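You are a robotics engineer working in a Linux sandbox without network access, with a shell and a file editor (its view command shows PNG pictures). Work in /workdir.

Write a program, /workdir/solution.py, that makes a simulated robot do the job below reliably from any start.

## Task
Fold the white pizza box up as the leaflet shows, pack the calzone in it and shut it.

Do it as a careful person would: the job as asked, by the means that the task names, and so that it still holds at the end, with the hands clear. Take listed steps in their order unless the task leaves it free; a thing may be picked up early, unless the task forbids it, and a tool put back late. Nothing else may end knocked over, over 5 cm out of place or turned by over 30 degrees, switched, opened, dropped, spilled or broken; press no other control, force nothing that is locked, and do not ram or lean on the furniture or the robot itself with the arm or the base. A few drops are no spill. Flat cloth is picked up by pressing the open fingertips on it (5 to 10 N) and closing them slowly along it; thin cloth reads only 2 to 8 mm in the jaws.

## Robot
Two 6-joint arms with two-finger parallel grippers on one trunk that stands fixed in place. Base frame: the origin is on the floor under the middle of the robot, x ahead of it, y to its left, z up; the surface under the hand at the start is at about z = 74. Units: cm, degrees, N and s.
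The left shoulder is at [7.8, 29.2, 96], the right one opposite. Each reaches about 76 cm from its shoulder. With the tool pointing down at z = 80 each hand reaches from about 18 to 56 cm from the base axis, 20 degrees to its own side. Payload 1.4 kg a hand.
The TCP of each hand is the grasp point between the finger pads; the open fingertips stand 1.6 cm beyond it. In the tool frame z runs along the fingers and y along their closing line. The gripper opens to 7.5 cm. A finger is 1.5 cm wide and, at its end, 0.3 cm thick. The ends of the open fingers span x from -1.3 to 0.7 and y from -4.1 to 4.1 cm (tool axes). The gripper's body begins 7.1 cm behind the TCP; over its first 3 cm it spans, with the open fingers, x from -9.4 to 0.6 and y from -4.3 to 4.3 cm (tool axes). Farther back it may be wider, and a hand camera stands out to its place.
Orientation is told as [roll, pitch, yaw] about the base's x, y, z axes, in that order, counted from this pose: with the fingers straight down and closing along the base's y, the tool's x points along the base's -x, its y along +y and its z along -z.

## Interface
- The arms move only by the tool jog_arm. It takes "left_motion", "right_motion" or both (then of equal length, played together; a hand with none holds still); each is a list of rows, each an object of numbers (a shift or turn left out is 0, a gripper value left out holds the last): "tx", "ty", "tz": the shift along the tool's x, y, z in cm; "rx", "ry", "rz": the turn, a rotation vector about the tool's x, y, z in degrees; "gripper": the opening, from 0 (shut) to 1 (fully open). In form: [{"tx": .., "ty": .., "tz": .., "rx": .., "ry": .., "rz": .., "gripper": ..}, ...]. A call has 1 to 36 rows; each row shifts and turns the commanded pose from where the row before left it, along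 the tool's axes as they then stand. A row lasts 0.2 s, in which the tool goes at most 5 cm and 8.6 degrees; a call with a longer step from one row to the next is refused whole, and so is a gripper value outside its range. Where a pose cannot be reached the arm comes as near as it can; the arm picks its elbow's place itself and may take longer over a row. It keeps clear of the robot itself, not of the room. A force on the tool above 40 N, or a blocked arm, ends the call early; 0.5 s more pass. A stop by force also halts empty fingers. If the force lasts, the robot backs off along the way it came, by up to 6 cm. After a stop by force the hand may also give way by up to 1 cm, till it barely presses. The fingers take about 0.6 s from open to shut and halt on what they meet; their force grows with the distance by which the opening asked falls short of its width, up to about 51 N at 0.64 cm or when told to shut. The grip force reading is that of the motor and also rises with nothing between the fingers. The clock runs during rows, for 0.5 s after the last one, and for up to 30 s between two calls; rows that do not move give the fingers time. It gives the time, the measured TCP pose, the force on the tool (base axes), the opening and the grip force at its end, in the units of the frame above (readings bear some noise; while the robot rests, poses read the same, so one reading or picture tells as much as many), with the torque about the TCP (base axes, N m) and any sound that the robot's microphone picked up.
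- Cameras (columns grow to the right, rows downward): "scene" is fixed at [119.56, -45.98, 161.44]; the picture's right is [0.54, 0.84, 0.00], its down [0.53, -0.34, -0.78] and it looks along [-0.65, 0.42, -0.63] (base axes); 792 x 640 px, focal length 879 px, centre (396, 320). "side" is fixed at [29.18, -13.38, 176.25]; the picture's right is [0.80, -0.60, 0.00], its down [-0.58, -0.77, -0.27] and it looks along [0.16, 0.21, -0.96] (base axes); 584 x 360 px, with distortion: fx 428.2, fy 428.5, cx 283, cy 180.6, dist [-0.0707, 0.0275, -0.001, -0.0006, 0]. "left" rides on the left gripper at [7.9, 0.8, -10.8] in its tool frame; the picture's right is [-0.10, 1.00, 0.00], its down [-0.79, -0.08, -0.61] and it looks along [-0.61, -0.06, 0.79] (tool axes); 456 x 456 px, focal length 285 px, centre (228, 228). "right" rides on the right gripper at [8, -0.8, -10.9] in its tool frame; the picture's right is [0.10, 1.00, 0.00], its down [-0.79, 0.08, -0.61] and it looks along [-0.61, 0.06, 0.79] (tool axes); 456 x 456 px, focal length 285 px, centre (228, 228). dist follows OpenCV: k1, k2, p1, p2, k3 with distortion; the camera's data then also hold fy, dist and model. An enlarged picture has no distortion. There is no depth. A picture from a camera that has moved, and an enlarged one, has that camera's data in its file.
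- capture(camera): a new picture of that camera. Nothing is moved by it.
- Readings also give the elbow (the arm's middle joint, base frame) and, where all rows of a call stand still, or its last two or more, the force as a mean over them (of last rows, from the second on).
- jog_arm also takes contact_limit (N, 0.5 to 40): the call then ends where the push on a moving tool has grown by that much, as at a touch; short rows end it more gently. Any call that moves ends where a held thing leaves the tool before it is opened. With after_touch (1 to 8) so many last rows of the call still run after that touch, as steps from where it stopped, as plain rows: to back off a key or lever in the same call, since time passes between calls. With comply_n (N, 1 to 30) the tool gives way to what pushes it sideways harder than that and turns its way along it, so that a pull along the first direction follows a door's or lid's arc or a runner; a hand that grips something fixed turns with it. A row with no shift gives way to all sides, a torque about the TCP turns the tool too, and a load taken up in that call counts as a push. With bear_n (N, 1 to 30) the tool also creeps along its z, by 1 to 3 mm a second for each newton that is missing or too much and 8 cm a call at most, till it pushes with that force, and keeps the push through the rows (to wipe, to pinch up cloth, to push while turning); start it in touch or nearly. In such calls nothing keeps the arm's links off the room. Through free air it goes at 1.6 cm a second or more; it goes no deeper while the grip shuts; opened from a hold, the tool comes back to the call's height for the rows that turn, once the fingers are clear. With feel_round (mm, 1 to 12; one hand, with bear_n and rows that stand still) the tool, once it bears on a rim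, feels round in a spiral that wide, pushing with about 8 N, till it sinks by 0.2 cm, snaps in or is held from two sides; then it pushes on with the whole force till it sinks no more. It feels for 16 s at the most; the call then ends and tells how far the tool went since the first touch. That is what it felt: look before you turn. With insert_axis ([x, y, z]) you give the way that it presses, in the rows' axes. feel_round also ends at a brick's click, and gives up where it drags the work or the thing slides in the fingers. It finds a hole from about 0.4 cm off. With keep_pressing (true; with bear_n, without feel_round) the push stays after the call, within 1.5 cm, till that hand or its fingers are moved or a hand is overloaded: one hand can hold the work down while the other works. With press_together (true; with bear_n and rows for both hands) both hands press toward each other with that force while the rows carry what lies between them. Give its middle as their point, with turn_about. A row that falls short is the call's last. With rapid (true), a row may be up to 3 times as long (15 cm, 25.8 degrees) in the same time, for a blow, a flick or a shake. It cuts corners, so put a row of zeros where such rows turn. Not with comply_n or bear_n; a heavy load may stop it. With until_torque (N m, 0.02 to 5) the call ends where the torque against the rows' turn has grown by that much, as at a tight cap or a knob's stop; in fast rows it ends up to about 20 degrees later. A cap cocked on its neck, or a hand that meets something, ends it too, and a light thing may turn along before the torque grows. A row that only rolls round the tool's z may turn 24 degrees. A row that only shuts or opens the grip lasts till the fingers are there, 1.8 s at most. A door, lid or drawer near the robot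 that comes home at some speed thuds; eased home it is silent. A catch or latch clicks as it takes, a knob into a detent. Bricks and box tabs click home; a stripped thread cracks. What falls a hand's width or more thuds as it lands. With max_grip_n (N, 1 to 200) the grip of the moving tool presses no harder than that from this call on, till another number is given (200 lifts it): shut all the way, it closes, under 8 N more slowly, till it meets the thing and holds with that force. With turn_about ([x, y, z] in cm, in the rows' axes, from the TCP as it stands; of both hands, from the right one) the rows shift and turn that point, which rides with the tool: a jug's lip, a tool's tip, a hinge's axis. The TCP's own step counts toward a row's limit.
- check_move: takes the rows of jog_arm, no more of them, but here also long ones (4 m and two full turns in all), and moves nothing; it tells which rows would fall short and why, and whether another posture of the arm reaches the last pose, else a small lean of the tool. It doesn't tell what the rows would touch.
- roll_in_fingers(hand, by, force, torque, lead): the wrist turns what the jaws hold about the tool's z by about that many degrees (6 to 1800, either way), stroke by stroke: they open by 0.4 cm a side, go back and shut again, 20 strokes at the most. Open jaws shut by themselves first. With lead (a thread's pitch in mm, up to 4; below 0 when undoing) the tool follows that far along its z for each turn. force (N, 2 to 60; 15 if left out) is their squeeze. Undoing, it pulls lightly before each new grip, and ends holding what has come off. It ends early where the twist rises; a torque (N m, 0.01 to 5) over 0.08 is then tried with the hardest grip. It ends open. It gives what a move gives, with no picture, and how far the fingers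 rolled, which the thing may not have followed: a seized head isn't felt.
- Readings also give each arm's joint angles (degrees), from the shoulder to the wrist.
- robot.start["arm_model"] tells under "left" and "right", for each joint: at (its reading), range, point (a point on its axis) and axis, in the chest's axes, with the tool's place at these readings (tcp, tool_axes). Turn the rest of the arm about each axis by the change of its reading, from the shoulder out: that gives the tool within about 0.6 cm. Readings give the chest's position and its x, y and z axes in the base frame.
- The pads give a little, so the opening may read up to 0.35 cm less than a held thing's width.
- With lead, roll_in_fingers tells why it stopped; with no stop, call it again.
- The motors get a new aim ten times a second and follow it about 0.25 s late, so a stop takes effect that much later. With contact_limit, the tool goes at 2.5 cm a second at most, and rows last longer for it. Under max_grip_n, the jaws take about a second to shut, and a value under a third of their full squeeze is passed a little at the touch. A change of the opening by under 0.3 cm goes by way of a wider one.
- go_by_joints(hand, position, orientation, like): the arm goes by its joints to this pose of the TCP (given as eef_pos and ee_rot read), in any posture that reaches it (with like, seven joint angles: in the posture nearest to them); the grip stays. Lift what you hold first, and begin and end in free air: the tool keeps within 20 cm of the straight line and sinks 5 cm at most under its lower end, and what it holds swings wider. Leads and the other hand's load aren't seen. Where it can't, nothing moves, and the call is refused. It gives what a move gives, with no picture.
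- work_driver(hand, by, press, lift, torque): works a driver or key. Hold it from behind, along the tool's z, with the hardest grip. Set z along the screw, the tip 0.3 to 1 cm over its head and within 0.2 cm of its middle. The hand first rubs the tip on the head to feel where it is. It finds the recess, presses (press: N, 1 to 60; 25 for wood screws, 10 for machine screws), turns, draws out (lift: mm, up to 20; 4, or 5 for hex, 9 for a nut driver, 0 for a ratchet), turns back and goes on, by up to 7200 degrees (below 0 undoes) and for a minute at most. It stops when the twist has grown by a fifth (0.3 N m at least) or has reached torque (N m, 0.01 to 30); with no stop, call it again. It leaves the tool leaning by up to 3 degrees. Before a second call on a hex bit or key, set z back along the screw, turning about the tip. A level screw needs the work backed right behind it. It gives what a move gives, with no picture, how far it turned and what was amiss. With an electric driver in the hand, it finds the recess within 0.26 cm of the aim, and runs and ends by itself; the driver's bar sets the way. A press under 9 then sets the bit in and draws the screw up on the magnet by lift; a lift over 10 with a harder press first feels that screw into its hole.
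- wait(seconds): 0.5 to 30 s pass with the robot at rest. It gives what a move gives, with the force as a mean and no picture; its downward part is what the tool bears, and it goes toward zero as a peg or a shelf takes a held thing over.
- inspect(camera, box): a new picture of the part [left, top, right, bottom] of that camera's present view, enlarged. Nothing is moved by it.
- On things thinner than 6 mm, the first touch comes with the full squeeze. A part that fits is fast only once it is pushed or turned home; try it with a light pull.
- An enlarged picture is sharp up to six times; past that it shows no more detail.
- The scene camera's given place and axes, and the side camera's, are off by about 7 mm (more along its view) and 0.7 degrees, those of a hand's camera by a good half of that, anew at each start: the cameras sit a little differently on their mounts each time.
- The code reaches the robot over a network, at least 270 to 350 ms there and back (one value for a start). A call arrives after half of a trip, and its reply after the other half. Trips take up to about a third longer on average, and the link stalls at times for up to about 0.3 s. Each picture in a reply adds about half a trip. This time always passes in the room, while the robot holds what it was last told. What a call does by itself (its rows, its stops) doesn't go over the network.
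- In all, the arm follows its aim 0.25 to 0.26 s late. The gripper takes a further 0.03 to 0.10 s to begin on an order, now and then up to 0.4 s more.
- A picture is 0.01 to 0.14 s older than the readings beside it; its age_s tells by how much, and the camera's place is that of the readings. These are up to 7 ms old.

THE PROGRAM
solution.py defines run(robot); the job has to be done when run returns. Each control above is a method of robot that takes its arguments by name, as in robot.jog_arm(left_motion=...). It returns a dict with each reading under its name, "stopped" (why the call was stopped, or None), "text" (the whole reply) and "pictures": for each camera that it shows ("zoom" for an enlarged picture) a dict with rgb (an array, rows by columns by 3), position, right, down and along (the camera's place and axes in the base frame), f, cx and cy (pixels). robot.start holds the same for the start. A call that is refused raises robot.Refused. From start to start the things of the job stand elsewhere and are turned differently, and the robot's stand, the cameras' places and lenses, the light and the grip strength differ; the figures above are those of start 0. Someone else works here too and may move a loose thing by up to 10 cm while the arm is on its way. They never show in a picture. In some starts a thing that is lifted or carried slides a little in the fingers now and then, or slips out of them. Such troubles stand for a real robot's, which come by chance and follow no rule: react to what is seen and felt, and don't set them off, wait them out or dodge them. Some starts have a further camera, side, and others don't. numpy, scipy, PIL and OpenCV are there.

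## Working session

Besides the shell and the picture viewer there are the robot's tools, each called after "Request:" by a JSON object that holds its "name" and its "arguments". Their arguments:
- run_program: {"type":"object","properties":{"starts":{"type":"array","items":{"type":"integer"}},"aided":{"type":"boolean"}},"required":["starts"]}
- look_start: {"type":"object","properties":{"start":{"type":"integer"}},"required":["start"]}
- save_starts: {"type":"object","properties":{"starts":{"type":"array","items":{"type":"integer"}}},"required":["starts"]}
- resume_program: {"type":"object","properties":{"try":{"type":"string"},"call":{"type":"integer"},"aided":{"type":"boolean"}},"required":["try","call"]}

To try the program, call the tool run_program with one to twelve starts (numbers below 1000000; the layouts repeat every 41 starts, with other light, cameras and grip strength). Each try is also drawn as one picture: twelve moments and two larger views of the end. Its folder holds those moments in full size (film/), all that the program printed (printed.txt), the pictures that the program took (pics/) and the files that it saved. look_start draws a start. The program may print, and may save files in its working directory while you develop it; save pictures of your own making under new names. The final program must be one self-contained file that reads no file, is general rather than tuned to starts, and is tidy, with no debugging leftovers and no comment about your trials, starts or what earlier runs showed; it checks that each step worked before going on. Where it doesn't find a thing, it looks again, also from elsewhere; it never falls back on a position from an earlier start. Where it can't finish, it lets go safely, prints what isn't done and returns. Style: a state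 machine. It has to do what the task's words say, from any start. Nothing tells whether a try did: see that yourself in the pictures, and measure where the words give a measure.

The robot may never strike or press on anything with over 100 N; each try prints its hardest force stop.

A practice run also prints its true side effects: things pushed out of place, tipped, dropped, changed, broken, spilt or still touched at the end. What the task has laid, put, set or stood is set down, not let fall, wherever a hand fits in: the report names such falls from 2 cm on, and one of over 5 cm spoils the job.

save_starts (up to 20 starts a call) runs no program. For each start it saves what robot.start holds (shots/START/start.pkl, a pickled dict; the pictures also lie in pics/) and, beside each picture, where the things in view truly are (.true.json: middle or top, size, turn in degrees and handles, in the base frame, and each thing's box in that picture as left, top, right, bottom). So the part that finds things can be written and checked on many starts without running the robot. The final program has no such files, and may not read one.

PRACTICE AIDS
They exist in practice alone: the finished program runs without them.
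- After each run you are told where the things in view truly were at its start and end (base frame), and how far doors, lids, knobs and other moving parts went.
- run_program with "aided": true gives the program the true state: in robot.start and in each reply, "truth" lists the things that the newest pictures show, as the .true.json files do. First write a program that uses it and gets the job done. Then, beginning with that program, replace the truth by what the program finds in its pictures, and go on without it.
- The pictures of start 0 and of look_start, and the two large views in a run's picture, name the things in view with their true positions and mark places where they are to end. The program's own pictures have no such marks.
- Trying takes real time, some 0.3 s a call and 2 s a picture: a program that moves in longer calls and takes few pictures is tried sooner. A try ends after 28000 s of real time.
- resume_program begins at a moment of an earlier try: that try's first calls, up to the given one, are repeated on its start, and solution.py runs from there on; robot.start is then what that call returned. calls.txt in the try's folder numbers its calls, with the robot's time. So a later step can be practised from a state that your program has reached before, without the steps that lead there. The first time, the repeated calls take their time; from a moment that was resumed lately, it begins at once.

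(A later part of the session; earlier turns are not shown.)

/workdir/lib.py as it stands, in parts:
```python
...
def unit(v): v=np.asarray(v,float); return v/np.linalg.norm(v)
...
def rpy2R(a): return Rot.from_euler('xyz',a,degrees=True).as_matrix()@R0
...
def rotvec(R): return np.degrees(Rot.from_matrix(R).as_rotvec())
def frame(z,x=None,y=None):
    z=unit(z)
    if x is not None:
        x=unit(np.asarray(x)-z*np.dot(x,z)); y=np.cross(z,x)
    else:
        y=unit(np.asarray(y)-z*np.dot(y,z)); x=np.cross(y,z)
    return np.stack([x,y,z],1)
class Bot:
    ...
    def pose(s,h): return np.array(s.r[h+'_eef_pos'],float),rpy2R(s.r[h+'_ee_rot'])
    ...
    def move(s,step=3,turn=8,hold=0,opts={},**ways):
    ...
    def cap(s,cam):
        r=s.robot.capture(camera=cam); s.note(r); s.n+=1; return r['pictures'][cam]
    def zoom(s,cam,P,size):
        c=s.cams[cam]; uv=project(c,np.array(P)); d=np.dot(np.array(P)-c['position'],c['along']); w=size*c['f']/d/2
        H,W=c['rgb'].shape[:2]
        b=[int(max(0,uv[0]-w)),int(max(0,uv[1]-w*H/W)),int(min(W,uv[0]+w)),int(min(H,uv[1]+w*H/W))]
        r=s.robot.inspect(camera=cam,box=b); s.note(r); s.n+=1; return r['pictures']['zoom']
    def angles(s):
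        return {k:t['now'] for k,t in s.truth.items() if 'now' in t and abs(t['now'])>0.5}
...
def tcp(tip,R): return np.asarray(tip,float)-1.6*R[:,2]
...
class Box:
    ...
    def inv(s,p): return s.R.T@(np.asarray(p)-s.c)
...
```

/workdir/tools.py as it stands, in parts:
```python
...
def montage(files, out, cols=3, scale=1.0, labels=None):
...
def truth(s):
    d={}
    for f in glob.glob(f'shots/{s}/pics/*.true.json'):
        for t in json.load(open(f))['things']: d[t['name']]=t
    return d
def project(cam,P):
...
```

Request:
{"name": "run_program", "arguments": {"starts": [22], "aided": true}}

```text
start 22: the program ran to its end; ended at 165 s after 145 calls; force stops 0; side effects: none; picture: runs/008_start22/film.png
truly, at the start (base frame, cm): white pizza box middle [38.5, 2.6, 74.1], turned 48.0 degrees; calzone middle [62.6, -18.0, 76.7], turned -144.0 degrees; white pizza box inside top [38.4, 2.7, 74.3], turned 48.0 degrees; white pizza box back wall middle [29.8, 10.5, 74.1], turned to -0.0 degrees (shut 90.0, open 0.0); white pizza box right back ear middle [37.4, 18.9, 74.1], turned to 0.0 degrees (shut 90.0, open 0.0); white pizza box lid middle [21.4, 18.1, 74.1], turned to 0.0 degrees (shut 90.0, open 0.0); white pizza box right lid wing middle [28.1, 26.0, 74.1], turned to 0.0 degrees (shut 90.0, open 0.0); white pizza box left back ear middle [22.2, 2.1, 74.1], turned to 0.0 degrees (shut 90.0, open 0.0); white pizza box right side middle [46.1, 11.0, 74.1], turned to 0.0 degrees (shut 90.0, open 0.0); white pizza box left lid wing middle [14.2, 10.7, 74.1], turned to 0.0 degrees (shut 90.0, open 0.0); white pizza box left side middle [30.9, -5.8, 74.1], turned to 0.0 degrees (shut 90.0, open 0.0); white pizza box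 left front ear middle [39.6, -13.7, 74.1], turned to -0.0 degrees (shut 90.0, open 0.0); white pizza box lid flap middle [13.4, 25.4, 74.1], turned to 0.0 degrees (shut 90.0, open 0.0); white pizza box front wall middle [47.3, -5.4, 74.1], turned to -0.0 degrees (shut 90.0, open 0.0); white pizza box right front ear middle [54.8, 3.1, 74.1], turned to -0.0 degrees (shut 90.0, open 0.0); white pizza box wall top middle [49.5, -7.4, 74.1], turned to -0.0 degrees (shut 90.0, open 0.0)
truly, at the end (base frame, cm): white pizza box middle [38.5, 2.6, 74.1], turned 48.0 degrees; calzone middle [62.6, -18.0, 76.7], turned -144.0 degrees; white pizza box inside top [38.4, 2.7, 74.3], turned 48.0 degrees; white pizza box left front ear middle [39.6, -13.7, 74.1], turned to -0.0 degrees (shut 90.0, open 0.0); white pizza box left side middle [30.9, -5.8, 74.1], turned to 0.0 degrees (shut 90.0, open 0.0); white pizza box front wall middle [47.3, -5.4, 74.1], turned to -0.0 degrees (shut 90.0, open 0.0); white pizza box wall top middle [49.5, -7.4, 74.1], turned to -0.0 degrees (shut 90.0, open 0.0); white pizza box inner wall middle [51.7, -9.3, 74.1], turned to -0.0 degrees (shut 90.0, open 0.0); white pizza box left back ear middle [22.2, 2.1, 74.1], turned to 0.0 degrees (shut 90.0, open 0.0); white pizza box right front ear middle [54.8, 3.1, 74.1], turned to -0.0 degrees (shut 90.0, open 0.0); white pizza box right side middle [46.1, 11.0, 74.1], turned to 0.0 degrees (shut 90.0, open 0.0); white pizza box back wall middle [29.8, 10.5, 74.1], turned to -0.0 degrees (shut 90.0, open 0.0); serving board middle [62.6, -17.9, 74.6], turned 126.0 degrees; white pizza box right lid wing middle [28.1, 26.0, 74.1], turned to 0.0 degrees (shut 90.0, open 0.0); white pizza box right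 back ear middle [37.4, 18.9, 74.1], turned to 0.0 degrees (shut 90.0, open 0.0); pizza box leaflet middle [52.0, 40.0, 87.3], turned -45.0 degrees
truly, parts that move: white pizza box back wall turns from 90 (shut) to 0 (open) degrees: -0 at the start, -0 to -0 on the way, -0 at the end; white pizza box right back ear turns from 90 (shut) to 0 (open) degrees: 0 at the start, 0 to 0 on the way, 0 at the end; white pizza box lid turns from 90 (shut) to 0 (open) degrees: 0 at the start, 0 to 0 on the way, 0 at the end; white pizza box right lid wing turns from 90 (shut) to 0 (open) degrees: 0 at the start, 0 to 0 on the way, 0 at the end; white pizza box left back ear turns from 90 (shut) to 0 (open) degrees: 0 at the start, 0 to 0 on the way, 0 at the end; white pizza box right side turns from 90 (shut) to 0 (open) degrees: 0 at the start, 0 to 0 on the way, 0 at the end; white pizza box left lid wing turns from 90 (shut) to 0 (open) degrees: 0 at the start, 0 to 0 on the way, 0 at the end; white pizza box left side turns from 90 (shut) to 0 (open) degrees: 0 at the start, 0 to 0 on the way, 0 at the end
```

```bash
cd /workdir; cat > vis.py <<'EOF'
import numpy as np, cv2
from scipy.spatial.transform import Rotation as Rot
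from tools import project
HALF=[(0,-20.37),(3.0,-20.37),(3.25,-20.7),(6.3,-20.7),(6.55,-20.37),(8.13,-20.37),(8.42,-14.6),(8.82,-14.6),None,
      (9.05,-14.85),(12.85,-14.85),(13.83,-12.85),(13.83,-8.9),(13.98,-8.9),(13.98,8.9),(13.83,8.9),(13.83,12.7),(12.85,14.7),(9.0,14.7),None,
      (9.03,15.15),(10.07,15.83),(11.03,16.94),(11.9,18.4),(12.74,19.95),(12.74,29.4),(8.3,31.2),(8.3,31.85),(7.7,31.85),(6.56,36.25),(0,36.25)]
def outline(step=0.4):
    P=[];N=[]
    for a,b in zip(HALF,HALF[1:]):
        if a is None or b is None: continue
        a,b=np.array(a,float),np.array(b,float); L=np.linalg.norm(b-a)
        if L<0.9: continue
        n=int(L/step); t=(b-a)/L
        for s in (np.arange(n)+.5)/n*(L-.4)+.2:
            for m in (1,-1):
                p=a+t*s; P.append([p[0]*m,p[1],0.3]); N.append([t[1]*m,-t[0],0])
    return np.array(P),np.array(N)
OP,ON=outline()
def camR(c): return np.stack([c['right'],c['down'],c['along']],1)
def withpose(c,p,R): return {**c,'position':p,'right':R[:,0],'down':R[:,1],'along':R[:,2]}
def feature(rgb,sig=0.7):
    im=cv2.GaussianBlur(rgb.astype(np.float32),(0,0),sig)
    return im
def sample(im,uv):
    uv=uv.astype(np.float32)
    return cv2.remap(im,uv[...,0]-.5,uv[...,1]-.5,cv2.INTER_LINEAR,borderMode=cv2.BORDER_REPLICATE)
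def grip_mask(rgb):
    im=cv2.GaussianBlur(rgb.astype(np.float32),(0,0),1.5)
    ref=np.median(im[-60:-10,170:290].reshape(-1,3),0)
    lg=np.log(im+4)-np.log(ref+4)
    m=(np.abs(lg[...,2]-lg[...,0])<0.17)&(lg[...,1]<0.45)|(lg[...,1]<-0.4)
    m=cv2.morphologyEx(m.astype(np.uint8),cv2.MORPH_OPEN,np.ones((5,5)))
    n,l=cv2.connectedComponents(m)
    m=np.isin(l,np.unique(l[-30:,150:300])[np.unique(l[-30:,150:300])>0])
    m[:170]=0
    return cv2.dilate(m.astype(np.uint8),np.ones((9,9)))>0
def search(im,c,P,N,rng,mask=None):
    uv=project(c,P); T=np.cross(N,[0,0,1.]); t=project(c,P+T*.05)-uv; n=np.stack([t[:,1],-t[:,0]],1)
    n/=np.linalg.norm(n,axis=1,keepdims=True)+1e-9; n*=np.sign(np.sum(n*(project(c,P+N*.05)-uv),1))[:,None]
    s=np.arange(-rng-2,rng+2.01,.5); Q=uv[:,None]+s[None,:,None]*n[:,None]
    H,W=im.shape[:2]
    ok=(uv[:,0]>3)&(uv[:,0]<W-3)&(uv[:,1]>3)&(uv[:,1]<H-3)&((P-c['position'])@c['along']>3)
    b=sample(im[...,2].copy(),Q)
    g=(b[:,:-4]-b[:,4:]); rel=g/(b[:,:-4]+b[:,4:]+10); s=s[2:-2]
    if mask is not None: g=g*(sample(mask.astype(np.float32),Q)[:,2:-2]<.1)
    k=np.argmax((g*np.exp(-.5*(s/(rng*1.2))**2))[:,1:-1],1)+1; i=np.arange(len(k))
    a,m,d=g[i,k-1],g[i,k],g[i,k+1]
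    off=s[k]+.5*np.clip(.5*(a-d)/np.minimum(a-2*m+d,-1e-6),-1,1)
    ok&=(rel[i,k]>0.07)&(m>=a)&(m>=d)&(a>0)&(d>0)
    return uv+n*off[:,None],n,ok
def fitcam(c,B,mask=None,dbg=None):
    im=feature(c['rgb']); P=B.c+OP@B.R.T; N=ON@B.R.T
    p,R=np.array(c['position'],float),camR(c)
    lb=np.log(cv2.GaussianBlur(im[...,2],(0,0),2)+8); gx,gy=cv2.Sobel(lb,cv2.CV_32F,1,0),cv2.Sobel(lb,cv2.CV_32F,0,1)
    mag=np.hypot(gx,gy)+0.3; gx/=mag; gy/=mag
    if mask is not None: gx[mask]=0; gy[mask]=0
    best=(-1e9,); H,W=lb.shape; M=44
    gx,gy=[cv2.copyMakeBorder(g,M*2,M*2,M*2,M*2,cv2.BORDER_CONSTANT,value=0) for g in (gx,gy)]
    for roll in (-6,-4,-2,0,2,4,6):
        Rr=R@Rot.from_rotvec([0,0,np.radians(roll)]).as_matrix(); cc=withpose(c,p,Rr)
        uv=project(cc,P); t=project(cc,P+np.cross(N,[0,0,1.])*.05)-uv; n=np.stack([t[:,1],-t[:,0]],1); n/=np.linalg.norm(n,axis=1,keepdims=True)+1e-9
        n*=np.sign(np.sum(n*(project(cc,P+N*.05)-uv),1))[:,None]
        ok=(uv[:,0]>-M+1)&(uv[:,0]<W+M-1)&(uv[:,1]>-M+1)&(uv[:,1]<H+M-1)
        S=np.zeros((2*M+1,2*M+1),np.float32)
        for (x,y),(a,b) in zip(uv[ok].astype(int)+M,n[ok]):
            S-=gx[y:y+2*M+1,x:x+2*M+1]*a+gy[y:y+2*M+1,x:x+2*M+1]*b
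        y,x=np.unravel_index(S.argmax(),S.shape)
        if S.max()>best[0]: best=(S.max(),Rr@Rot.from_rotvec(np.array([y-M,-(x-M),0])/c['f']*.85).as_matrix())
    R=best[1]; p0=p.copy()
    for rng in (14,10,7,5,3,2,2):
        q,n,ok=search(im,withpose(c,p,R),P,N,rng,mask)
        for it in range(3):
            f=lambda x:np.sum((project(withpose(c,p+x[:3],R@Rot.from_rotvec(x[3:]).as_matrix()),P[ok])-q[ok])*n[ok],1)
            r=f(np.zeros(6)); J=np.stack([(f(e*1e-4)-r)/1e-4 for e in np.eye(6)],1)
            w=1/(1+(r/(rng*.25))**2)
            A=J.T@(J*w[:,None]); g=J.T@(w*r); pr=rng**2*.5
            A[:3,:3]+=np.eye(3)*pr; g[:3]+=(p-p0)*pr; A[3:,3:]+=np.eye(3)
            x=-np.linalg.solve(A,g); p=p+x[:3]; R=R@Rot.from_rotvec(x[3:]).as_matrix()
    inl=np.abs(r)<1
    if dbg is not None:
        v=c['rgb'][...,::-1].copy()
        if mask is not None: v[mask]//=2
        for a in project(c,P): cv2.circle(v,tuple(a.astype(int).clip(-9999,9999).tolist()),1,(255,0,0),-1)
        for a,o in zip(q[ok],inl): cv2.circle(v,tuple(a.astype(int).tolist()),1,(0,255,0) if o else (0,0,255),-1)
        dbg.append(v)
    return p,R,inl.sum(),np.sqrt(np.mean(r[inl]**2)),A,(np.flatnonzero(ok)[inl],q[ok][inl],n[ok][inl])
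EOF
cat > a1.py <<'EOF'
from tools import *; from lib import *; from vis import *
st,log=pickle.load(open('runs/008_start22/log.pkl','rb'))
B=Box([38.5,2.6],47.7); dbg=[]; out=[]
for h,pic,r,cmd in log:
    p,R,n,rms,A,obs=fitcam(pic,B,grip_mask(pic['rgb']),dbg)
    Rt=rpy2R(r[h+'_ee_rot']); T=np.array(r[h+'_eef_pos'])+1.6*Rt[:,2]
    D=R@camR(pic).T; Tt=p+D@(T-pic['position'])
    print(h[0],n,round(rms,2),'dcam',p-pic['position'],'drot(tool)',Rt.T@rotvec(D),'dtip',Tt-T,'tool',Rt.T@(Tt-T))
    out.append((h,pic,r,p,R,n,A,obs))
pickle.dump((st,out),open('fit22.pkl','wb'))
montage(dbg[::4][:12],'v/m.png',4)
EOF
time python3 a1.py
```

```text
l 145 0.26 dcam [ 0.22  0.4  -0.53] drot(tool) [ 1.31  0.42 -0.9 ] dtip [ 0.16  0.54 -0.63] tool [ 0.39 -0.49  0.57]
l 94 0.15 dcam [-0.2   0.37 -0.24] drot(tool) [ 0.59  1.13 -1.6 ] dtip [-0.14  0.58 -0.43] tool [ 0.7  -0.01  0.24]
l 147 0.2 dcam [ 0.21  0.28 -0.18] drot(tool) [ 0.89  1.13 -1.95] dtip [ 0.22  0.52 -0.32] tool [0.43 0.34 0.35]
l 75 0.21 dcam [ 0.18  0.34 -0.14] drot(tool) [-0.6   1.26 -1.66] dtip [ 0.03  0.68 -0.44] tool [0.17 0.76 0.22]
l 120 0.22 dcam [ 0.7   0.26 -0.25] drot(tool) [-1.01  0.57 -2.11] dtip [ 0.39  0.68 -0.24] tool [-0.62  0.4   0.37]
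l 86 0.09 dcam [ 0.39  0.03 -0.38] drot(tool) [-1.55 -0.33 -1.81] dtip [ 0.02  0.49 -0.39] tool [-0.33  0.36  0.4 ]
l 146 0.13 dcam [ 0.24  0.28 -0.07] drot(tool) [-1.08  0.75 -1.61] dtip [ 0.03  0.6  -0.38] tool [-0.14  0.69  0.14]
l 116 0.12 dcam [ 0.26 -0.11 -0.14] drot(tool) [-0.87  0.2  -1.95] dtip [ 0.04  0.29 -0.22] tool [-0.19  0.27  0.16]
l 77 0.17 dcam [-0.17  0.55 -0.28] drot(tool) [ 0.88  1.05 -1.71] dtip [-0.08  0.75 -0.39] tool [ 0.76 -0.2   0.33]
l 117 0.15 dcam [-0.11  0.01  0.04] drot(tool) [-0.43  1.27 -2.06] dtip [-0.05  0.37 -0.29] tool [0.33 0.3  0.14]
l 126 0.24 dcam [ 0.41  0.54 -0.4 ] drot(tool) [-1.48 -0.03 -1.72] dtip [ 0.14  0.97 -0.64] tool [-0.67  0.92  0.28]
l 179 0.2 dcam [ 0.25  0.13 -0.28] drot(tool) [-0.91  1.47 -1.51] dtip [ 0.27  0.65 -0.47] tool [0.24 0.59 0.56]
l 133 0.22 dcam [ 0.19  0.17 -0.29] drot(tool) [ 1.03  0.76 -1.54] dtip [ 0.18  0.33 -0.36] tool [0.23 0.15 0.44]
l 141 0.2 dcam [ 0.11  0.14 -0.09] drot(tool) [ 0.63  1.02 -2.16] dtip [ 0.12  0.34 -0.28] tool [0.26 0.34 0.17]
l 67 0.2 dcam [ 0.6   0.29 -0.3 ] drot(tool) [ 2.07  1.01 -0.84] dtip [ 0.48  0.66 -0.42] tool [ 0.67 -0.1   0.62]
l 99 0.16 dcam [-0.29  0.33 -0.13] drot(tool) [ 0.38  1.23 -1.92] dtip [-0.18  0.57 -0.35] tool [0.68 0.04 0.13]
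l 110 0.15 dcam [0.15 0.13 0.08] drot(tool) [-0.35  0.89 -2.17] dtip [-0.06  0.39 -0.19] tool [ 0.03  0.44 -0.01]
l 196 0.22 dcam [ 0.37 -0.1  -0.19] drot(tool) [-0.58  0.94 -2.03] dtip [ 0.25  0.35 -0.26] tool [-0.21  0.34  0.29]
l 123 0.25 dcam [-0.26  0.32 -0.17] drot(tool) [ 0.81  0.04 -2.29] dtip [-0.14  0.24 -0.17] tool [ 0.2  -0.22  0.11]
l 35 0.18 dcam [-0.14  0.38 -0.38] drot(tool) [ 0.74  1.03 -2.12] dtip [ 0.05  0.57 -0.42] tool [ 0.38 -0.13  0.59]
l 101 0.17 dcam [ 0.05  0.29 -0.34] drot(tool) [ 1.03  0.72 -0.92] dtip [ 0.    0.42 -0.47] tool [ 0.45 -0.2   0.4 ]
l 104 0.19 dcam [ 0.08  0.37 -0.07] drot(tool) [-0.16  1.14 -1.57] dtip [-0.05  0.63 -0.32] tool [0.26 0.64 0.16]
r 85 0.15 dcam [-0.33  0.89 -0.58] drot(tool) [ 3.56 -2.63 -4.06] dtip [ 0.09  1.3  -0.28] tool [-1.23  0.03  0.49]
r 113 0.16 dcam [-0.84  0.21  0.11] drot(tool) [-3.35 -2.65 -2.18] dtip [-0.28  1.14  0.72] tool [ 0.28  1.11 -0.77]
r 159 0.22 dcam [-1.34  0.88  0.14] drot(tool) [-3.43 -2.87 -1.69] dtip [-0.64  1.54  0.94] tool [ 0.86  1.3  -1.1 ]
r 187 0.24 dcam [-1.03  0.74 -0.46] drot(tool) [-1.83 -4.42 -1.56] dtip [-0.38  1.56  0.34] tool [ 0.02  1.57 -0.47]
r 115 0.24 dcam [-0.6   0.96 -0.11] drot(tool) [ 3.12 -2.83 -3.16] dtip [-0.23  1.42  0.3 ] tool [-1.35  0.58 -0.12]
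r 109 0.13 dcam [-0.96  0.61  0.52] drot(tool) [ 4.61  0.26 -2.69] dtip [-0.43  1.    0.48] tool [-1.06 -0.39 -0.38]
r 96 0.13 dcam [-0.67  0.04 -0.45] drot(tool) [-0.76 -3.72 -5.14] dtip [-0.21  0.6   0.61] tool [-0.01  0.87 -0.14]
r 124 0.28 dcam [ 1.15  1.26 -0.33] drot(tool) [ 0.89 -3.42 -2.88] dtip [ 0.48  1.74 -0.05] tool [-1.31 -1.21  0.29]
r 78 0.22 dcam [-0.64  1.25 -0.53] drot(tool) [ 1.34 -3.49 -2.42] dtip [-0.43  2.01 -0.16] tool [-1.64  1.22 -0.25]
r 152 0.21 dcam [-1.26  1.17  0.37] drot(tool) [ 3.15 -2.2  -1.34] dtip [-0.78  1.59  0.75] tool [-1.34  0.75 -1.15]
r 109 0.13 dcam [-1.1   0.68 -0.46] drot(tool) [-0.14 -4.72 -3.35] dtip [0.04 0.93 0.1 ] tool [0.08 0.92 0.11]
r 112 0.21 dcam [-1.04  0.96 -0.37] drot(tool) [-1.37 -4.23 -1.27] dtip [-0.31  1.57  0.36] tool [ 0.15  1.5  -0.63]
r 164 0.19 dcam [-1.25  0.29 -0.16] drot(tool) [-3.04 -3.97 -3.45] dtip [-0.35  0.77  0.99] tool [ 0.51  0.96 -0.72]
r 184 0.29 dcam [-0.79  0.44 -0.4 ] drot(tool) [ 1.73 -4.44 -4.08] dtip [-0.06  0.81  0.35] tool [-0.36  0.81 -0.04]
r 162 0.23 dcam [-0.53  0.64  0.3 ] drot(tool) [ 2.28 -3.4  -3.36] dtip [-0.28  1.08  0.97] tool [-1.14  0.75 -0.57]
r 68 0.25 dcam [-0.77  0.5  -0.51] drot(tool) [-0.5  -4.39 -2.52] dtip [-0.17  1.4   0.04] tool [-0.46  1.31 -0.19]
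r 126 0.17 dcam [-1.18  0.55 -0.3 ] drot(tool) [-1.24 -4.61 -3.24] dtip [-0.1   1.01  0.44] tool [ 0.29  1.04 -0.25]
r 166 0.31 dcam [-1.09  0.93 -0.24] drot(tool) [ 1.91 -3.48 -1.33] dtip [-0.88  1.66  0.25] tool [-1.43  1.04 -0.7 ]
r 81 0.3 dcam [-0.8   1.16 -0.29] drot(tool) [ 2.5  -2.57 -1.95] dtip [-0.66  1.79 -0.05] tool [-1.83  0.37 -0.41]
r 129 0.17 dcam [-1.29  0.6  -0.33] drot(tool) [-1.53 -4.54 -3.56] dtip [-0.11  0.89  0.43] tool [ 0.44  0.88 -0.13]
r 105 0.23 dcam [-0.77  0.29 -0.56] drot(tool) [ 1.67 -4.3  -4.35] dtip [-0.04  0.68  0.15] tool [-0.28  0.63  0.12]
r 145 0.16 dcam [-1.1   0.35  0.2 ] drot(tool) [-0.75 -4.73 -3.33] dtip [-0.39  0.53  1.34] tool [ 0.09  1.   -1.12]
real	0m3.714s
user	0m3.392s
sys	0m0.406s
```

View /workdir/v/m.png

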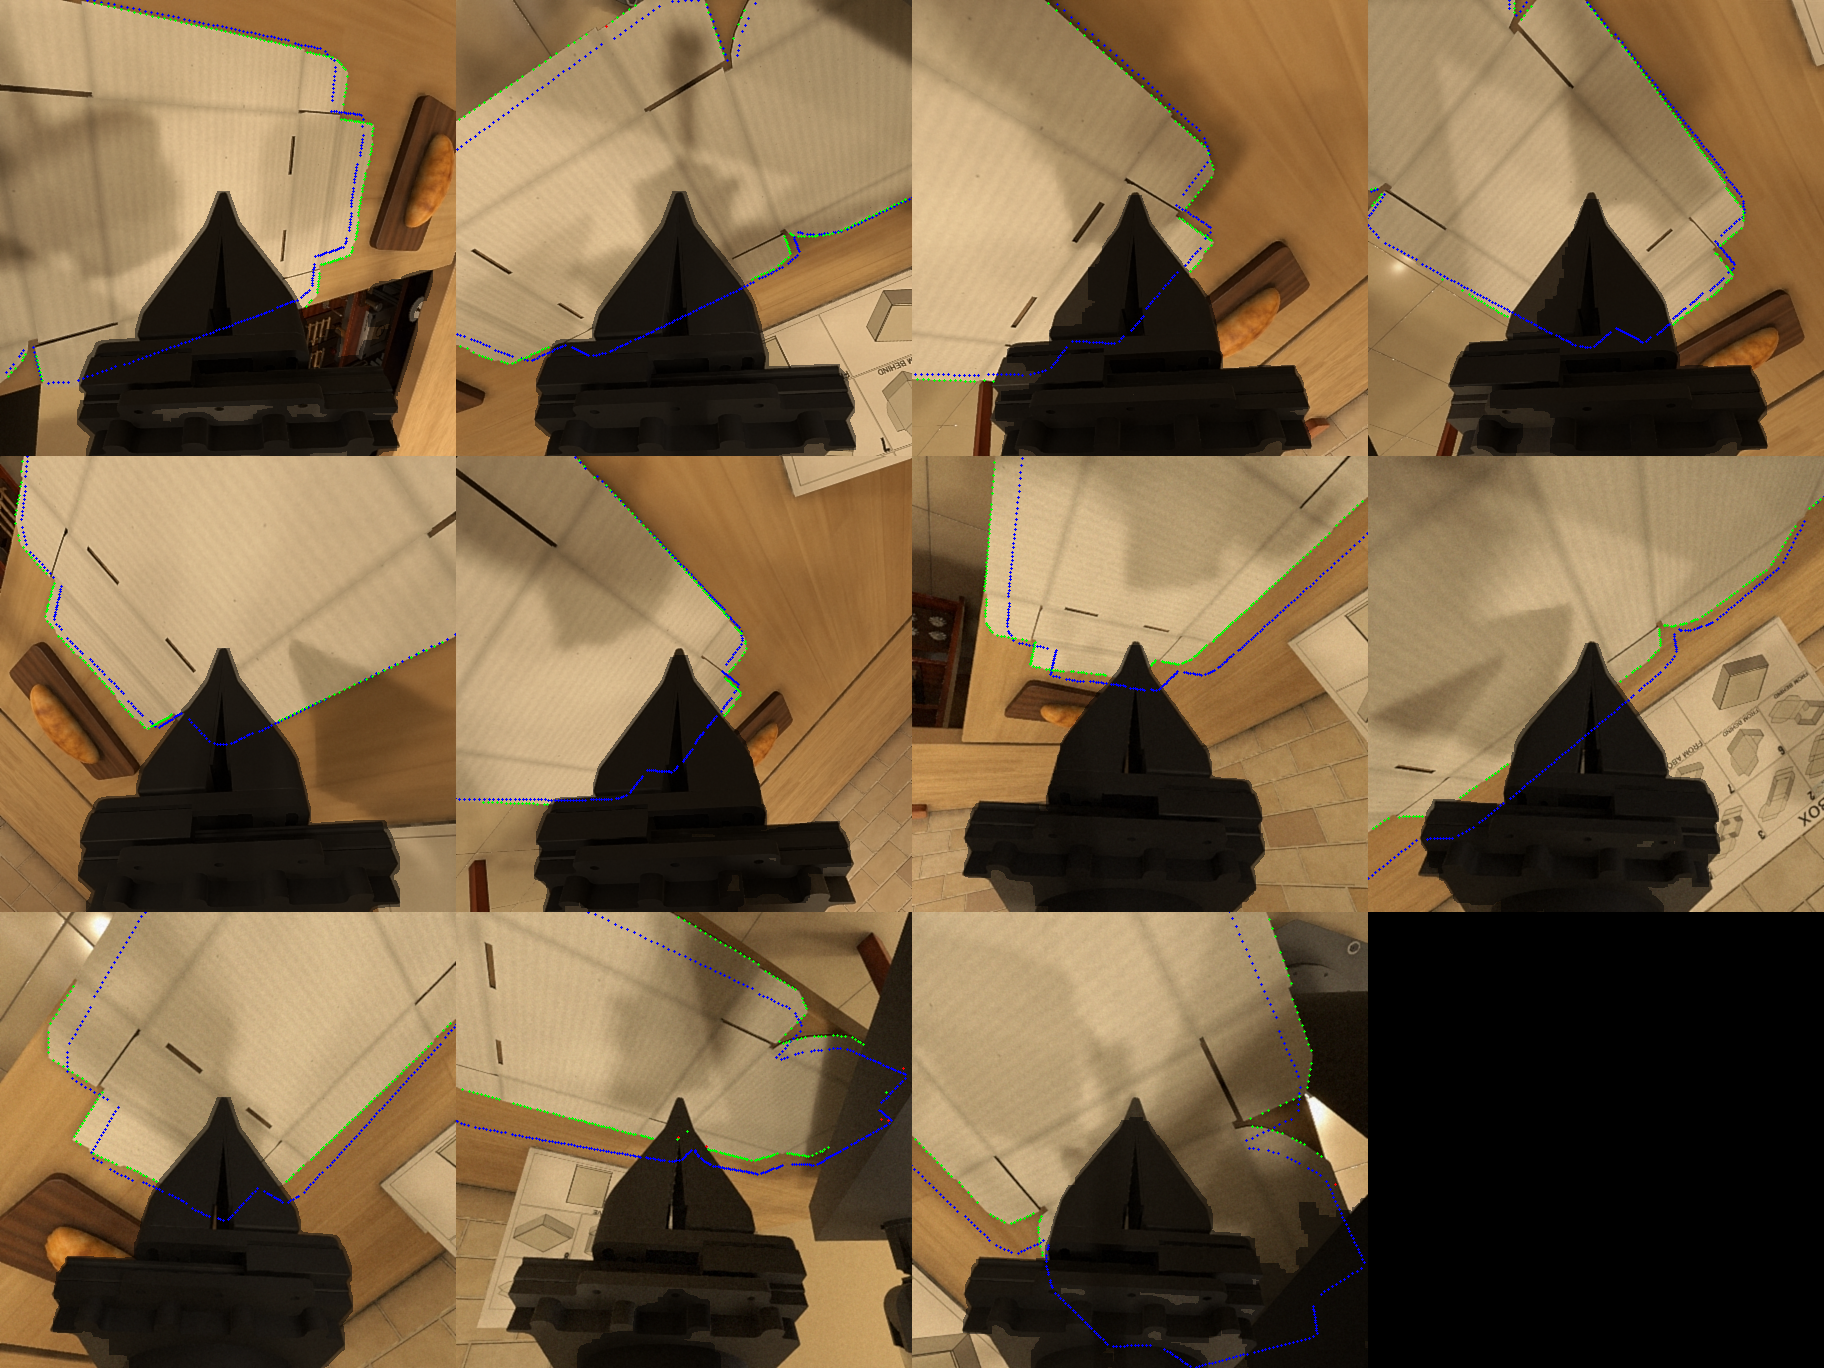

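```bash
cd /workdir; cat > kin.py <<'EOF'
import numpy as np
from scipy.spatial.transform import Rotation as Rot
J6=[0,1,3,4,5,6]
def rodr(a,t):
    K=np.array([[0,-a[2],a[1]],[a[2],0,-a[0]],[-a[1],a[0],0]]); return np.eye(3)+np.sin(t)*K+(1-np.cos(t))*K@K
class Kin:
    def __init__(s,st,h):
        m=st['arm_model'][h]; c=np.array(st['chest position'])
        s.q0=np.array(m['at'])[J6]; s.lim=np.array(m['range'])[J6]; s.pt=np.array(m['point'])[J6]+c
        s.ax=np.array(m['axis'])[J6]; s.ax/=np.linalg.norm(s.ax,axis=1,keepdims=True)
        s.p0=np.array(m['tcp'])+c; u,_,v=np.linalg.svd(np.array(m['tool_axes']).T); s.R0=u@v
    def fk(s,q):
        R=np.eye(3); t=np.zeros(3); P=[];A=[]
        for i in range(6):
            p=R@s.pt[i]+t; a=R@s.ax[i]; P.append(p); A.append(a)
            D=rodr(a,np.radians(q[i]-s.q0[i])); R=D@R; t=D@(t-p)+p
        return R@s.p0+t,R@s.R0,np.array(P),np.array(A)
    def grav(s,q):
        p,R,P,A=s.fk(q); g=np.array([0,0,-9.81])/100
        ms=[(1,1.3,(P[1]+P[2])/2),(2,0.9,(P[2]+P[3])/2),(3,0.4,P[4]),(4,0.4,P[5]),(5,0.75,p+R@[-4,0,-11])]
        return np.array([sum(m*np.dot(A[i],np.cross(c-P[i],g)) for j,m,c in ms if j>=i) for i in range(6)])
EOF
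cat > a2.py <<'EOF'
from tools import *; from lib import *; from vis import *; from kin import *
from scipy.optimize import least_squares
st,out=pickle.load(open('fit22.pkl','rb'))
B=Box([38.5,2.6],47.7); P=B.c+OP@B.R.T
for h in ('left','right'):
    K=Kin(st,h); D=[o for o in out if o[0]==h]
    qs=[np.array(o[2][h+'_joint angles'])[J6] for o in D]
    print('fk err',np.abs([K.fk(q)[0]-o[2][h+'_eef_pos'] for q,o in zip(qs,D)]).max(0))
    G=[K.grav(q) for q in qs]
    dirs=[np.sign(q-p) for q,p in zip(qs,[K.q0]+qs)]
    def cam(x,k,mode):
        o=D[k]; q=qs[k]; dq=x[:6].copy()
        if mode>=1: dq=dq+x[12:18]*G[k]
        if mode>=2: dq=dq+x[18:24]*np.tanh(G[k]/.05)
        if mode>=3: dq=dq+x[24:30]*dirs[k]
        if mode>=4: dq=dq+x[30:36]*(q-[40,40,90,50,90,0])/100
        p0,R0,_,_=K.fk(q); p1,R1,_,_=K.fk(q+dq)
        pc=R0.T@(o[1]['position']-p0)+x[6:9]; Rc=R0.T@camR(o[1])@Rot.from_rotvec(np.radians(x[9:12])).as_matrix()
        return p1+R1@pc,R1@Rc
    for mode in range(5):
        def f(x):
            r=[]
            for k,o in enumerate(D):
                p,R=cam(x,k,mode); L=np.linalg.cholesky(o[6]).T
                r+=list(L@np.r_[p-o[3],Rot.from_matrix(o[4].T@R).as_rotvec()]/np.sqrt(o[5]))
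            return np.r_[r,x[:6]*.02,x[6:9]*.5,x[9:12]*.5,x[12:]*.3]
        s=least_squares(f,np.zeros(36)); x=s.x
        e=[]
        for k,o in enumerate(D):
            p,R=cam(x,k,mode); t=camR(o[1]).T@(np.array(o[2][h+'_eef_pos'])-o[1]['position']); e.append(np.r_[p+R@t-o[3]-o[4]@t,rotvec(R@o[4].T)])
        print(h,mode,'px',np.sqrt(np.sum(s.fun[:-36]**2)/len(D)).round(2),'tip/rot rms',np.std(e,0)); print('  ',x[:12+6*mode])
EOF
python3 a2.py
```

```text
fk err [0.05 0.05 0.09]
left 0 px 1.49 tip/rot rms [0.16 0.13 0.07 0.27 0.25 0.27]
   [-0.76 -0.02  0.46  0.7  -0.1   1.14 -0.23  0.01  0.2   0.04  0.07 -0.08]
left 1 px 1.31 tip/rot rms [0.15 0.12 0.06 0.32 0.26 0.26]
   [-0.8  -0.44 -0.02  0.71 -0.18  1.1  -0.28  0.02  0.32  0.13  0.1  -0.07  0.    0.02  0.09  0.68  0.07  0.79]
left 2 px 1.27 tip/rot rms [0.14 0.12 0.06 0.28 0.23 0.29]
   [-0.82 -0.29  0.14  0.68 -0.2   1.07 -0.24  0.02  0.29  0.03  0.09 -0.05  0.    0.02  0.05  0.55  0.18  0.06  0.   -0.    0.    0.08 -0.05  1.21]
left 3 px 0.93 tip/rot rms [0.12 0.09 0.08 0.25 0.21 0.23]
   [-0.75 -0.13  0.38  0.81 -0.15  1.1  -0.2   0.08  0.17 -0.01  0.07 -0.06 -0.    0.05 -0.09  0.64 -0.11  0.02  0.   -0.    0.    0.1   0.03  0.42 -0.17 -0.13 -0.   -0.04 -0.07  0.01]
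left 4 px 0.78 tip/rot rms [0.1  0.08 0.08 0.23 0.22 0.25]
   [-0.77  0.63 -0.74  1.02 -0.19  1.11 -0.16  0.13  0.07 -0.08  0.01 -0.01  0.    0.    0.08  0.05  0.16  0.    0.    0.   -0.    0.08 -0.03  0.06 -0.09 -0.13 -0.03 -0.05 -0.04  0.08 -1.41  0.17 -0.07
 -0.98 -0.61  0.05]
fk err [0.06 0.05 0.07]
right 0 px 2.37 tip/rot rms [0.36 0.26 0.26 0.45 0.91 0.43]
   [ 1.23  0.59  0.8  -4.14  0.83 -1.31  0.48  0.16 -1.2  -1.14  0.23 -0.27]
right 1 px 1.55 tip/rot rms [0.39 0.2  0.19 0.47 0.91 0.45]
   [ 1.25 -4.26  4.09 -5.53  0.61 -1.45 -0.2   0.2  -0.76 -0.11  0.05 -0.25 -0.    0.24 -0.1   0.22  2.13  0.4 ]
right 2 px 1.5 tip/rot rms [0.39 0.2  0.19 0.42 0.89 0.47]
   [ 1.25 -3.93  4.27 -5.42  0.65 -1.46 -0.14  0.2  -0.79 -0.24  0.04 -0.22 -0.    0.23 -0.19  0.03  0.39  0.05 -0.   -0.02  0.02  0.12  0.27  0.7 ]
right 3 px 1.42 tip/rot rms [0.37 0.2  0.18 0.42 0.86 0.43]
   [ 1.26 -3.62  4.21 -5.06  0.6  -1.39 -0.03  0.23 -0.67 -0.4  -0.02 -0.3  -0.    0.21 -0.25  0.02  1.22  0.04 -0.   -0.02  0.02  0.16  0.21  0.7   0.04  0.24  0.23  0.06  0.08  0.02]
right 4 px 1.35 tip/rot rms [0.39 0.18 0.19 0.41 0.87 0.41]
   [ 1.25 -3.63  7.17 -6.01  0.6  -1.31 -0.01  0.27 -0.76 -0.42 -0.07 -0.36  0.    0.21 -0.78  1.33  0.41  0.07  0.   -0.02  0.03  0.18  0.19  1.25 -0.01  0.25  0.23  0.05  0.06 -0.04  0.83 -0.9  -0.58
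  1.94 -0.23  0.24]
```

```bash
cd /workdir; cat >> kin.py <<'EOF'
    def ik(s,p,R,q):
        q=np.array(q,float)
        for it in range(40):
            c,C,P,A=s.fk(q); e=np.r_[p-c,20*Rot.from_matrix(R@C.T).as_rotvec()]
            if np.abs(e).max()<.005: break
            J=np.vstack([np.cross(A,c-P).T,20*A.T])
            d=np.degrees(J.T@np.linalg.solve(J@J.T+np.eye(6)*.5,e)); d*=min(1,20/np.abs(d).max())
            q=np.clip(q+d,s.lim[:,0],s.lim[:,1])
        return q,np.linalg.norm(e)
EOF
cat >> lib.py <<'EOF'
from kin import *
CAL22={'left':([-0.8,-0.44,-0.02,0.71,-0.18,1.1],[0,0.02,0.09,0.68,0.07,0.79]),'right':([1.25,-4.26,4.09,-5.53,0.61,-1.45],[0,0.24,-0.1,0.22,2.13,0.4])}
class CBot(Bot):
    """commands and readings in calibrated fingertip poses"""
    def __init__(s,robot,st,cal,cmd=None):
        s.K={h:Kin(st,h) for h in cal}; s.cal=cal; s.cams=st['pictures']
        super().__init__(robot,cmd)
        s.goal={h:s.true(h) for h in cal}
    def q(s,h): return np.array(s.r[h+'_joint angles'])[J6]
    def dq(s,h,q): return np.array(s.cal[h][0])+np.array(s.cal[h][1])*s.K[h].grav(q)
    def true(s,h):
        q=s.q(h); K=s.K[h]; p,R=s.pose(h); p0,R0_,_,_=K.fk(q); p1,R1,_,_=K.fk(q+s.dq(h,q))
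        return p1+(p-p0)+1.6*R1[:,2],R1
    def go(s,step=3,turn=7,hold=0,opts={},**ways):
        out={}
        for h,way in ways.items():
            K=s.K[h]; q=s.q(h); p,R=s.goal[h]; path=[]
            for w in way:
                t,Q=np.asarray(w[0],float),w[1]; g=w[2] if len(w)>2 else None
                rv=rotvec(R.T@Q); n=max(1,int(np.ceil(max(np.linalg.norm(tcp(t,Q)-tcp(p,R))/step,np.linalg.norm(rv)/turn)-1e-6)))
                for i in range(1,n+1):
                    Ri=R@Rot.from_rotvec(np.radians(rv)*i/n).as_matrix(); pi=tcp(p+(t-p)*i/n,Ri)
                    q,e=K.ik(pi,Ri,q)
                    if e>.3 and i==n: print('  IK short',h,round(e,1),q)
                    a,A,_,_=K.fk(q); c,C,_,_=K.fk(q-s.dq(h,q))
                    path.append((pi+c-a,C@A.T@Ri,g))
                p,R=t,Q
            s.goal[h]=(p,R); out[h]=path
        r=s.move(step=4.9,turn=8.5,hold=hold,opts=opts,**out)
        if r['stopped']:
            for h in ways: s.goal[h]=s.true(h)
        return r
def rep(b,h,tag,B):
    p,R=b.true(h); t=b.truth['box']
    print(f"{tag} #{b.n} {h[0]} tip={B.inv(p)} cmd={B.inv(b.goal[h][0])} F={B.R.T@b.r[h+'_contact_force']} g={b.r[h+'_grip_width']} box={B.inv(t['centre'])},{t['yaw']},{t['tilt']}",b.angles())
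def lean(d,deg): return -Z*np.cos(np.radians(deg))+unit(d)*np.sin(np.radians(deg))
EOF
cat > solution.py <<'EOF'
import sys; sys.path.insert(0,'/workdir')
from lib import *
def run(robot):
    b=CBot(robot,robot.start,CAL22); B=Box([38.5,2.6],47.7)
    RL=rpy2R([0,0,B.yaw-90]); 
    b.go(left=[(B(3,3,6),RL,0)],right=[(B(-16,0,20),rpy2R([0,0,B.yaw]),0)])
    for z in (1,0,-1.5):
        b.go(left=[(B(3,3,z),RL)]); rep(b,'left','down',B)
    R=frame(lean(B.u,30),x=-B.u)
    b.go(right=[(B(-15,0,4),R)])
    for z in (1,0.5,0,-0.5):
        b.go(right=[(B(-15,0,z),R)]); rep(b,'right','down',B)
    for u in (-14.5,-14,-13.5,-13):
        b.go(right=[(B(u,0,-0.3),R)]); rep(b,'right','in',B)
    b.zoom('scene',B(-10,0,3),30)
    for a in (5,10,20,45,70,90):
        r=4.3; a=np.radians(a)
        b.go(right=[(B(-8.65-r*np.cos(a),0,r*np.sin(a)),R)],step=.5); b.zoom('scene',B(-10,0,3),30); rep(b,'right','arc',B)
    b.go(right=[(B(-16,0,5),R)],step=1); b.zoom('scene',B(-10,0,3),30); rep(b,'right','away',B)
    robot.wait(seconds=5); b.zoom('scene',B(-10,0,3),30); rep(b,'right','away',B)
EOF
```

```text
(no output)
```

Request:
{"name": "run_program", "arguments": {"starts": [22], "aided": true}}

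```text
start 22: the program ran to its end; ended at 38 s after 30 calls; force stops 0; side effects: takeout box is still touched; picture: runs/009_start22/film.png
truly, at the start (base frame, cm): white pizza box middle [38.5, 2.6, 74.1], turned 48.0 degrees; calzone middle [62.6, -18.0, 76.7], turned -144.0 degrees; white pizza box inside top [38.4, 2.7, 74.3], turned 48.0 degrees; white pizza box back wall middle [29.8, 10.5, 74.1], turned to -0.0 degrees (shut 90.0, open 0.0); white pizza box right back ear middle [37.4, 18.9, 74.1], turned to 0.0 degrees (shut 90.0, open 0.0); white pizza box lid middle [21.4, 18.1, 74.1], turned to 0.0 degrees (shut 90.0, open 0.0); white pizza box right lid wing middle [28.1, 26.0, 74.1], turned to 0.0 degrees (shut 90.0, open 0.0); white pizza box left back ear middle [22.2, 2.1, 74.1], turned to 0.0 degrees (shut 90.0, open 0.0); white pizza box right side middle [46.1, 11.0, 74.1], turned to 0.0 degrees (shut 90.0, open 0.0); white pizza box left lid wing middle [14.2, 10.7, 74.1], turned to 0.0 degrees (shut 90.0, open 0.0); white pizza box left side middle [30.9, -5.8, 74.1], turned to 0.0 degrees (shut 90.0, open 0.0); white pizza box left front ear middle [39.6, -13.7, 74.1], turned to -0.0 degrees (shut 90.0, open 0.0); white pizza box lid flap middle [13.4, 25.4, 74.1], turned to 0.0 degrees (shut 90.0, open 0.0); white pizza box front wall middle [47.3, -5.4, 74.1], turned to -0.0 degrees (shut 90.0, open 0.0); white pizza box right front ear middle [54.8, 3.1, 74.1], turned to -0.0 degrees (shut 90.0, open 0.0); white pizza box wall top middle [49.5, -7.4, 74.1], turned to -0.0 degrees (shut 90.0, open 0.0)
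truly, at the end (base frame, cm): white pizza box middle [38.5, 2.6, 74.1], turned 48.0 degrees; calzone middle [62.6, -18.0, 76.7], turned -144.0 degrees; white pizza box inside top [38.4, 2.7, 74.3], turned 48.0 degrees; white pizza box left side middle [30.9, -5.8, 74.2], turned to 0.6 degrees (shut 90.0, open 0.0); white pizza box right side middle [46.2, 11.0, 74.1], turned to 0.0 degrees (shut 90.0, open 0.0); white pizza box back wall middle [29.8, 10.5, 74.1], turned to 0.0 degrees (shut 90.0, open 0.0); white pizza box right back ear middle [37.4, 18.9, 74.2], turned to 0.0 degrees (shut 90.0, open 0.0); white pizza box left back ear middle [22.2, 2.1, 74.2], turned to 0.1 degrees (shut 90.0, open 0.0); white pizza box left front ear middle [39.7, -13.7, 74.2], turned to 0.1 degrees (shut 90.0, open 0.0); white pizza box front wall middle [47.3, -5.4, 74.1], turned to -0.0 degrees (shut 90.0, open 0.0); white pizza box right front ear middle [54.8, 3.1, 74.2], turned to -0.0 degrees (shut 90.0, open 0.0); white pizza box wall top middle [49.5, -7.4, 74.2], turned to -0.0 degrees (shut 90.0, open 0.0); white pizza box lid middle [21.4, 18.1, 74.2], turned to -0.0 degrees (shut 90.0, open 0.0); white pizza box inner wall middle [51.7, -9.3, 74.2], turned to -0.0 degrees (shut 90.0, open 0.0); white pizza box right lid wing middle [28.1, 26.0, 74.1], turned to 0.0 degrees (shut 90.0, open 0.0); white pizza box left lid wing middle [14.3, 10.7, 74.2], turned to -0.0 degrees (shut 90.0, open 0.0)
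truly, parts that move: white pizza box back wall turns from 90 (shut) to 0 (open) degrees: -0 at the start, -0 to -0 on the way, 0 at the end; white pizza box right back ear turns from 90 (shut) to 0 (open) degrees: 0 at the start, 0 to 0 on the way, 0 at the end; white pizza box lid turns from 90 (shut) to 0 (open) degrees: 0 at the start, 0 to 0 on the way, -0 at the end; white pizza box right lid wing turns from 90 (shut) to 0 (open) degrees: 0 at the start, 0 to 0 on the way, 0 at the end; white pizza box left back ear turns from 90 (shut) to 0 (open) degrees: 0 at the start, 0 to 0.1 on the way, 0.1 at the end; white pizza box right side turns from 90 (shut) to 0 (open) degrees: 0 at the start, 0 to 0 on the way, 0 at the end; white pizza box left lid wing turns from 90 (shut) to 0 (open) degrees: 0 at the start, 0 to 0 on the way, -0 at the end; white pizza box left side turns from 90 (shut) to 0 (open) degrees: 0 at the start, -0.1 to 0.9 on the way, 0.6 at the end
down #2 l tip=[3.14 2.88 1.33] cmd=[3. 3. 1.] F=[ 0.46 -0.8   2.  ] g=0.0 box=[0.  0.  0.1],48.0,0 {}
down #3 l tip=[3.12 2.91 0.53] cmd=[3. 3. 0.] F=[ 1.67 -2.13  2.1 ] g=0.0 box=[0.  0.  0.1],48.0,0 {}
down #4 l tip=[3.07 2.92 0.4 ] cmd=[ 3.   3.  -1.5] F=[0.18 3.81 8.8 ] g=0.0 box=[0.  0.  0.1],48.0,0 {}
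down #6 r tip=[-14.96   0.14   1.16] cmd=[-15.  -0.   1.] F=[-0.38  0.87  2.4 ] g=0.0 box=[0.  0.  0.1],48.0,0 {}
down #7 r tip=[-14.9   0.1   0.6] cmd=[-15.   -0.    0.5] F=[0.36 0.05 0.8 ] g=0.0 box=[0.  0.  0.1],48.0,0 {}
down #8 r tip=[-14.94   0.06   0.02] cmd=[-15.  -0.   0.] F=[-0.11  0.71  0.4 ] g=0.0 box=[0.  0.  0.1],48.0,0 {}
down #9 r tip=[-14.98   0.16  -0.38] cmd=[-15.   -0.   -0.5] F=[-2.27 -0.18  2.8 ] g=0.0 box=[0.  0.  0.1],48.0,0 {}
in #10 r tip=[-14.75   0.12  -0.37] cmd=[-14.5  -0.   -0.3] F=[-1.47  0.42  0.2 ] g=0.0 box=[0.  0.  0.1],48.0,0 {}
in #11 r tip=[-14.71   0.11  -0.41] cmd=[-14.    0.   -0.3] F=[-2.54  1.61  2.4 ] g=0.0 box=[0.  0.  0.1],48.0,0 {}
in #12 r tip=[-14.7    0.12  -0.42] cmd=[-13.5   0.   -0.3] F=[-5.    0.59  5.5 ] g=0.0 box=[0.  0.  0.1],48.0,0 {}
in #13 r tip=[-14.69   0.18  -0.41] cmd=[-13.    0.   -0.3] F=[-7.14  0.27  9.3 ] g=0.0 box=[0.  0.  0.1],48.0,0 {}
arc #16 r tip=[-14.7    0.19  -0.36] cmd=[-12.93  -0.     0.37] F=[-3.34 -0.2   0.5 ] g=0.0 box=[0.  0.  0.1],48.0,0 {}
arc #18 r tip=[-14.69   0.18  -0.29] cmd=[-12.88   0.     0.75] F=[-2.94  0.7  -2.1 ] g=0.0 box=[0.  0.  0.1],48.0,0 {'left side': 0.9}
arc #20 r tip=[-14.13   0.13   0.54] cmd=[-12.69   0.     1.47] F=[-0.07  0.07 -1.5 ] g=0.0 box=[0.  0.  0.1],48.0,0 {'left side': 0.6}
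arc #22 r tip=[-11.86  -0.03   2.82] cmd=[-11.69   0.     3.04] F=[-0.27  0.3  -1.2 ] g=0.0 box=[0.  0.  0.1],48.0,0 {'left side': 0.6}
arc #24 r tip=[-10.09  -0.07   4.13] cmd=[-10.12   0.     4.04] F=[-1.76  0.3  -0.7 ] g=0.0 box=[0.  0.  0.1],48.0,0 {'left side': 0.6}
arc #26 r tip=[-8.74 -0.    4.32] cmd=[-8.65  0.    4.3 ] F=[-1.55  0.21  3.3 ] g=0.0 box=[0.  0.  0.1],48.0,0 {'left side': 0.6}
away #28 r tip=[-15.86   0.06   4.95] cmd=[-16.  -0.   5.] F=[ 1.53 -0.5  -0.7 ] g=0.0 box=[0.  0.  0.1],48.0,0 {'left side': 0.6}
away #29 r tip=[-15.86   0.06   4.95] cmd=[-16.  -0.   5.] F=[ 1.53 -0.5  -0.7 ] g=0.0 box=[0.  0.  0.1],48.0,0 {'left side': 0.6}
```

```bash
cd /workdir; cat > mz.py <<'EOF'
import sys
from tools import *
d=sorted(glob.glob('runs/*'))[-1] if sys.argv[1]=='-' else glob.glob(f'runs/{sys.argv[1]}*')[0]
pat=sys.argv[2]; f=sorted(glob.glob(f'{d}/pics/*{pat}*.png')); f=[x for x in f if '/000_' not in x]
sel=eval('f['+sys.argv[3]+']') if len(sys.argv)>3 and ':' in sys.argv[3] else [f[int(i)] for i in sys.argv[3].split(',')] if len(sys.argv)>3 else f
cols=int(sys.argv[4]) if len(sys.argv)>4 else 3; sc=float(sys.argv[5]) if len(sys.argv)>5 else 0.6
montage(sel,'v/m.png',min(cols,len(sel)),sc,[os.path.basename(x)[:-4] for x in sel]); print(d,len(f))
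EOF
python3 mz.py - zoom 0,2,3 3 0.7
```

```text
runs/009_start22 9
```

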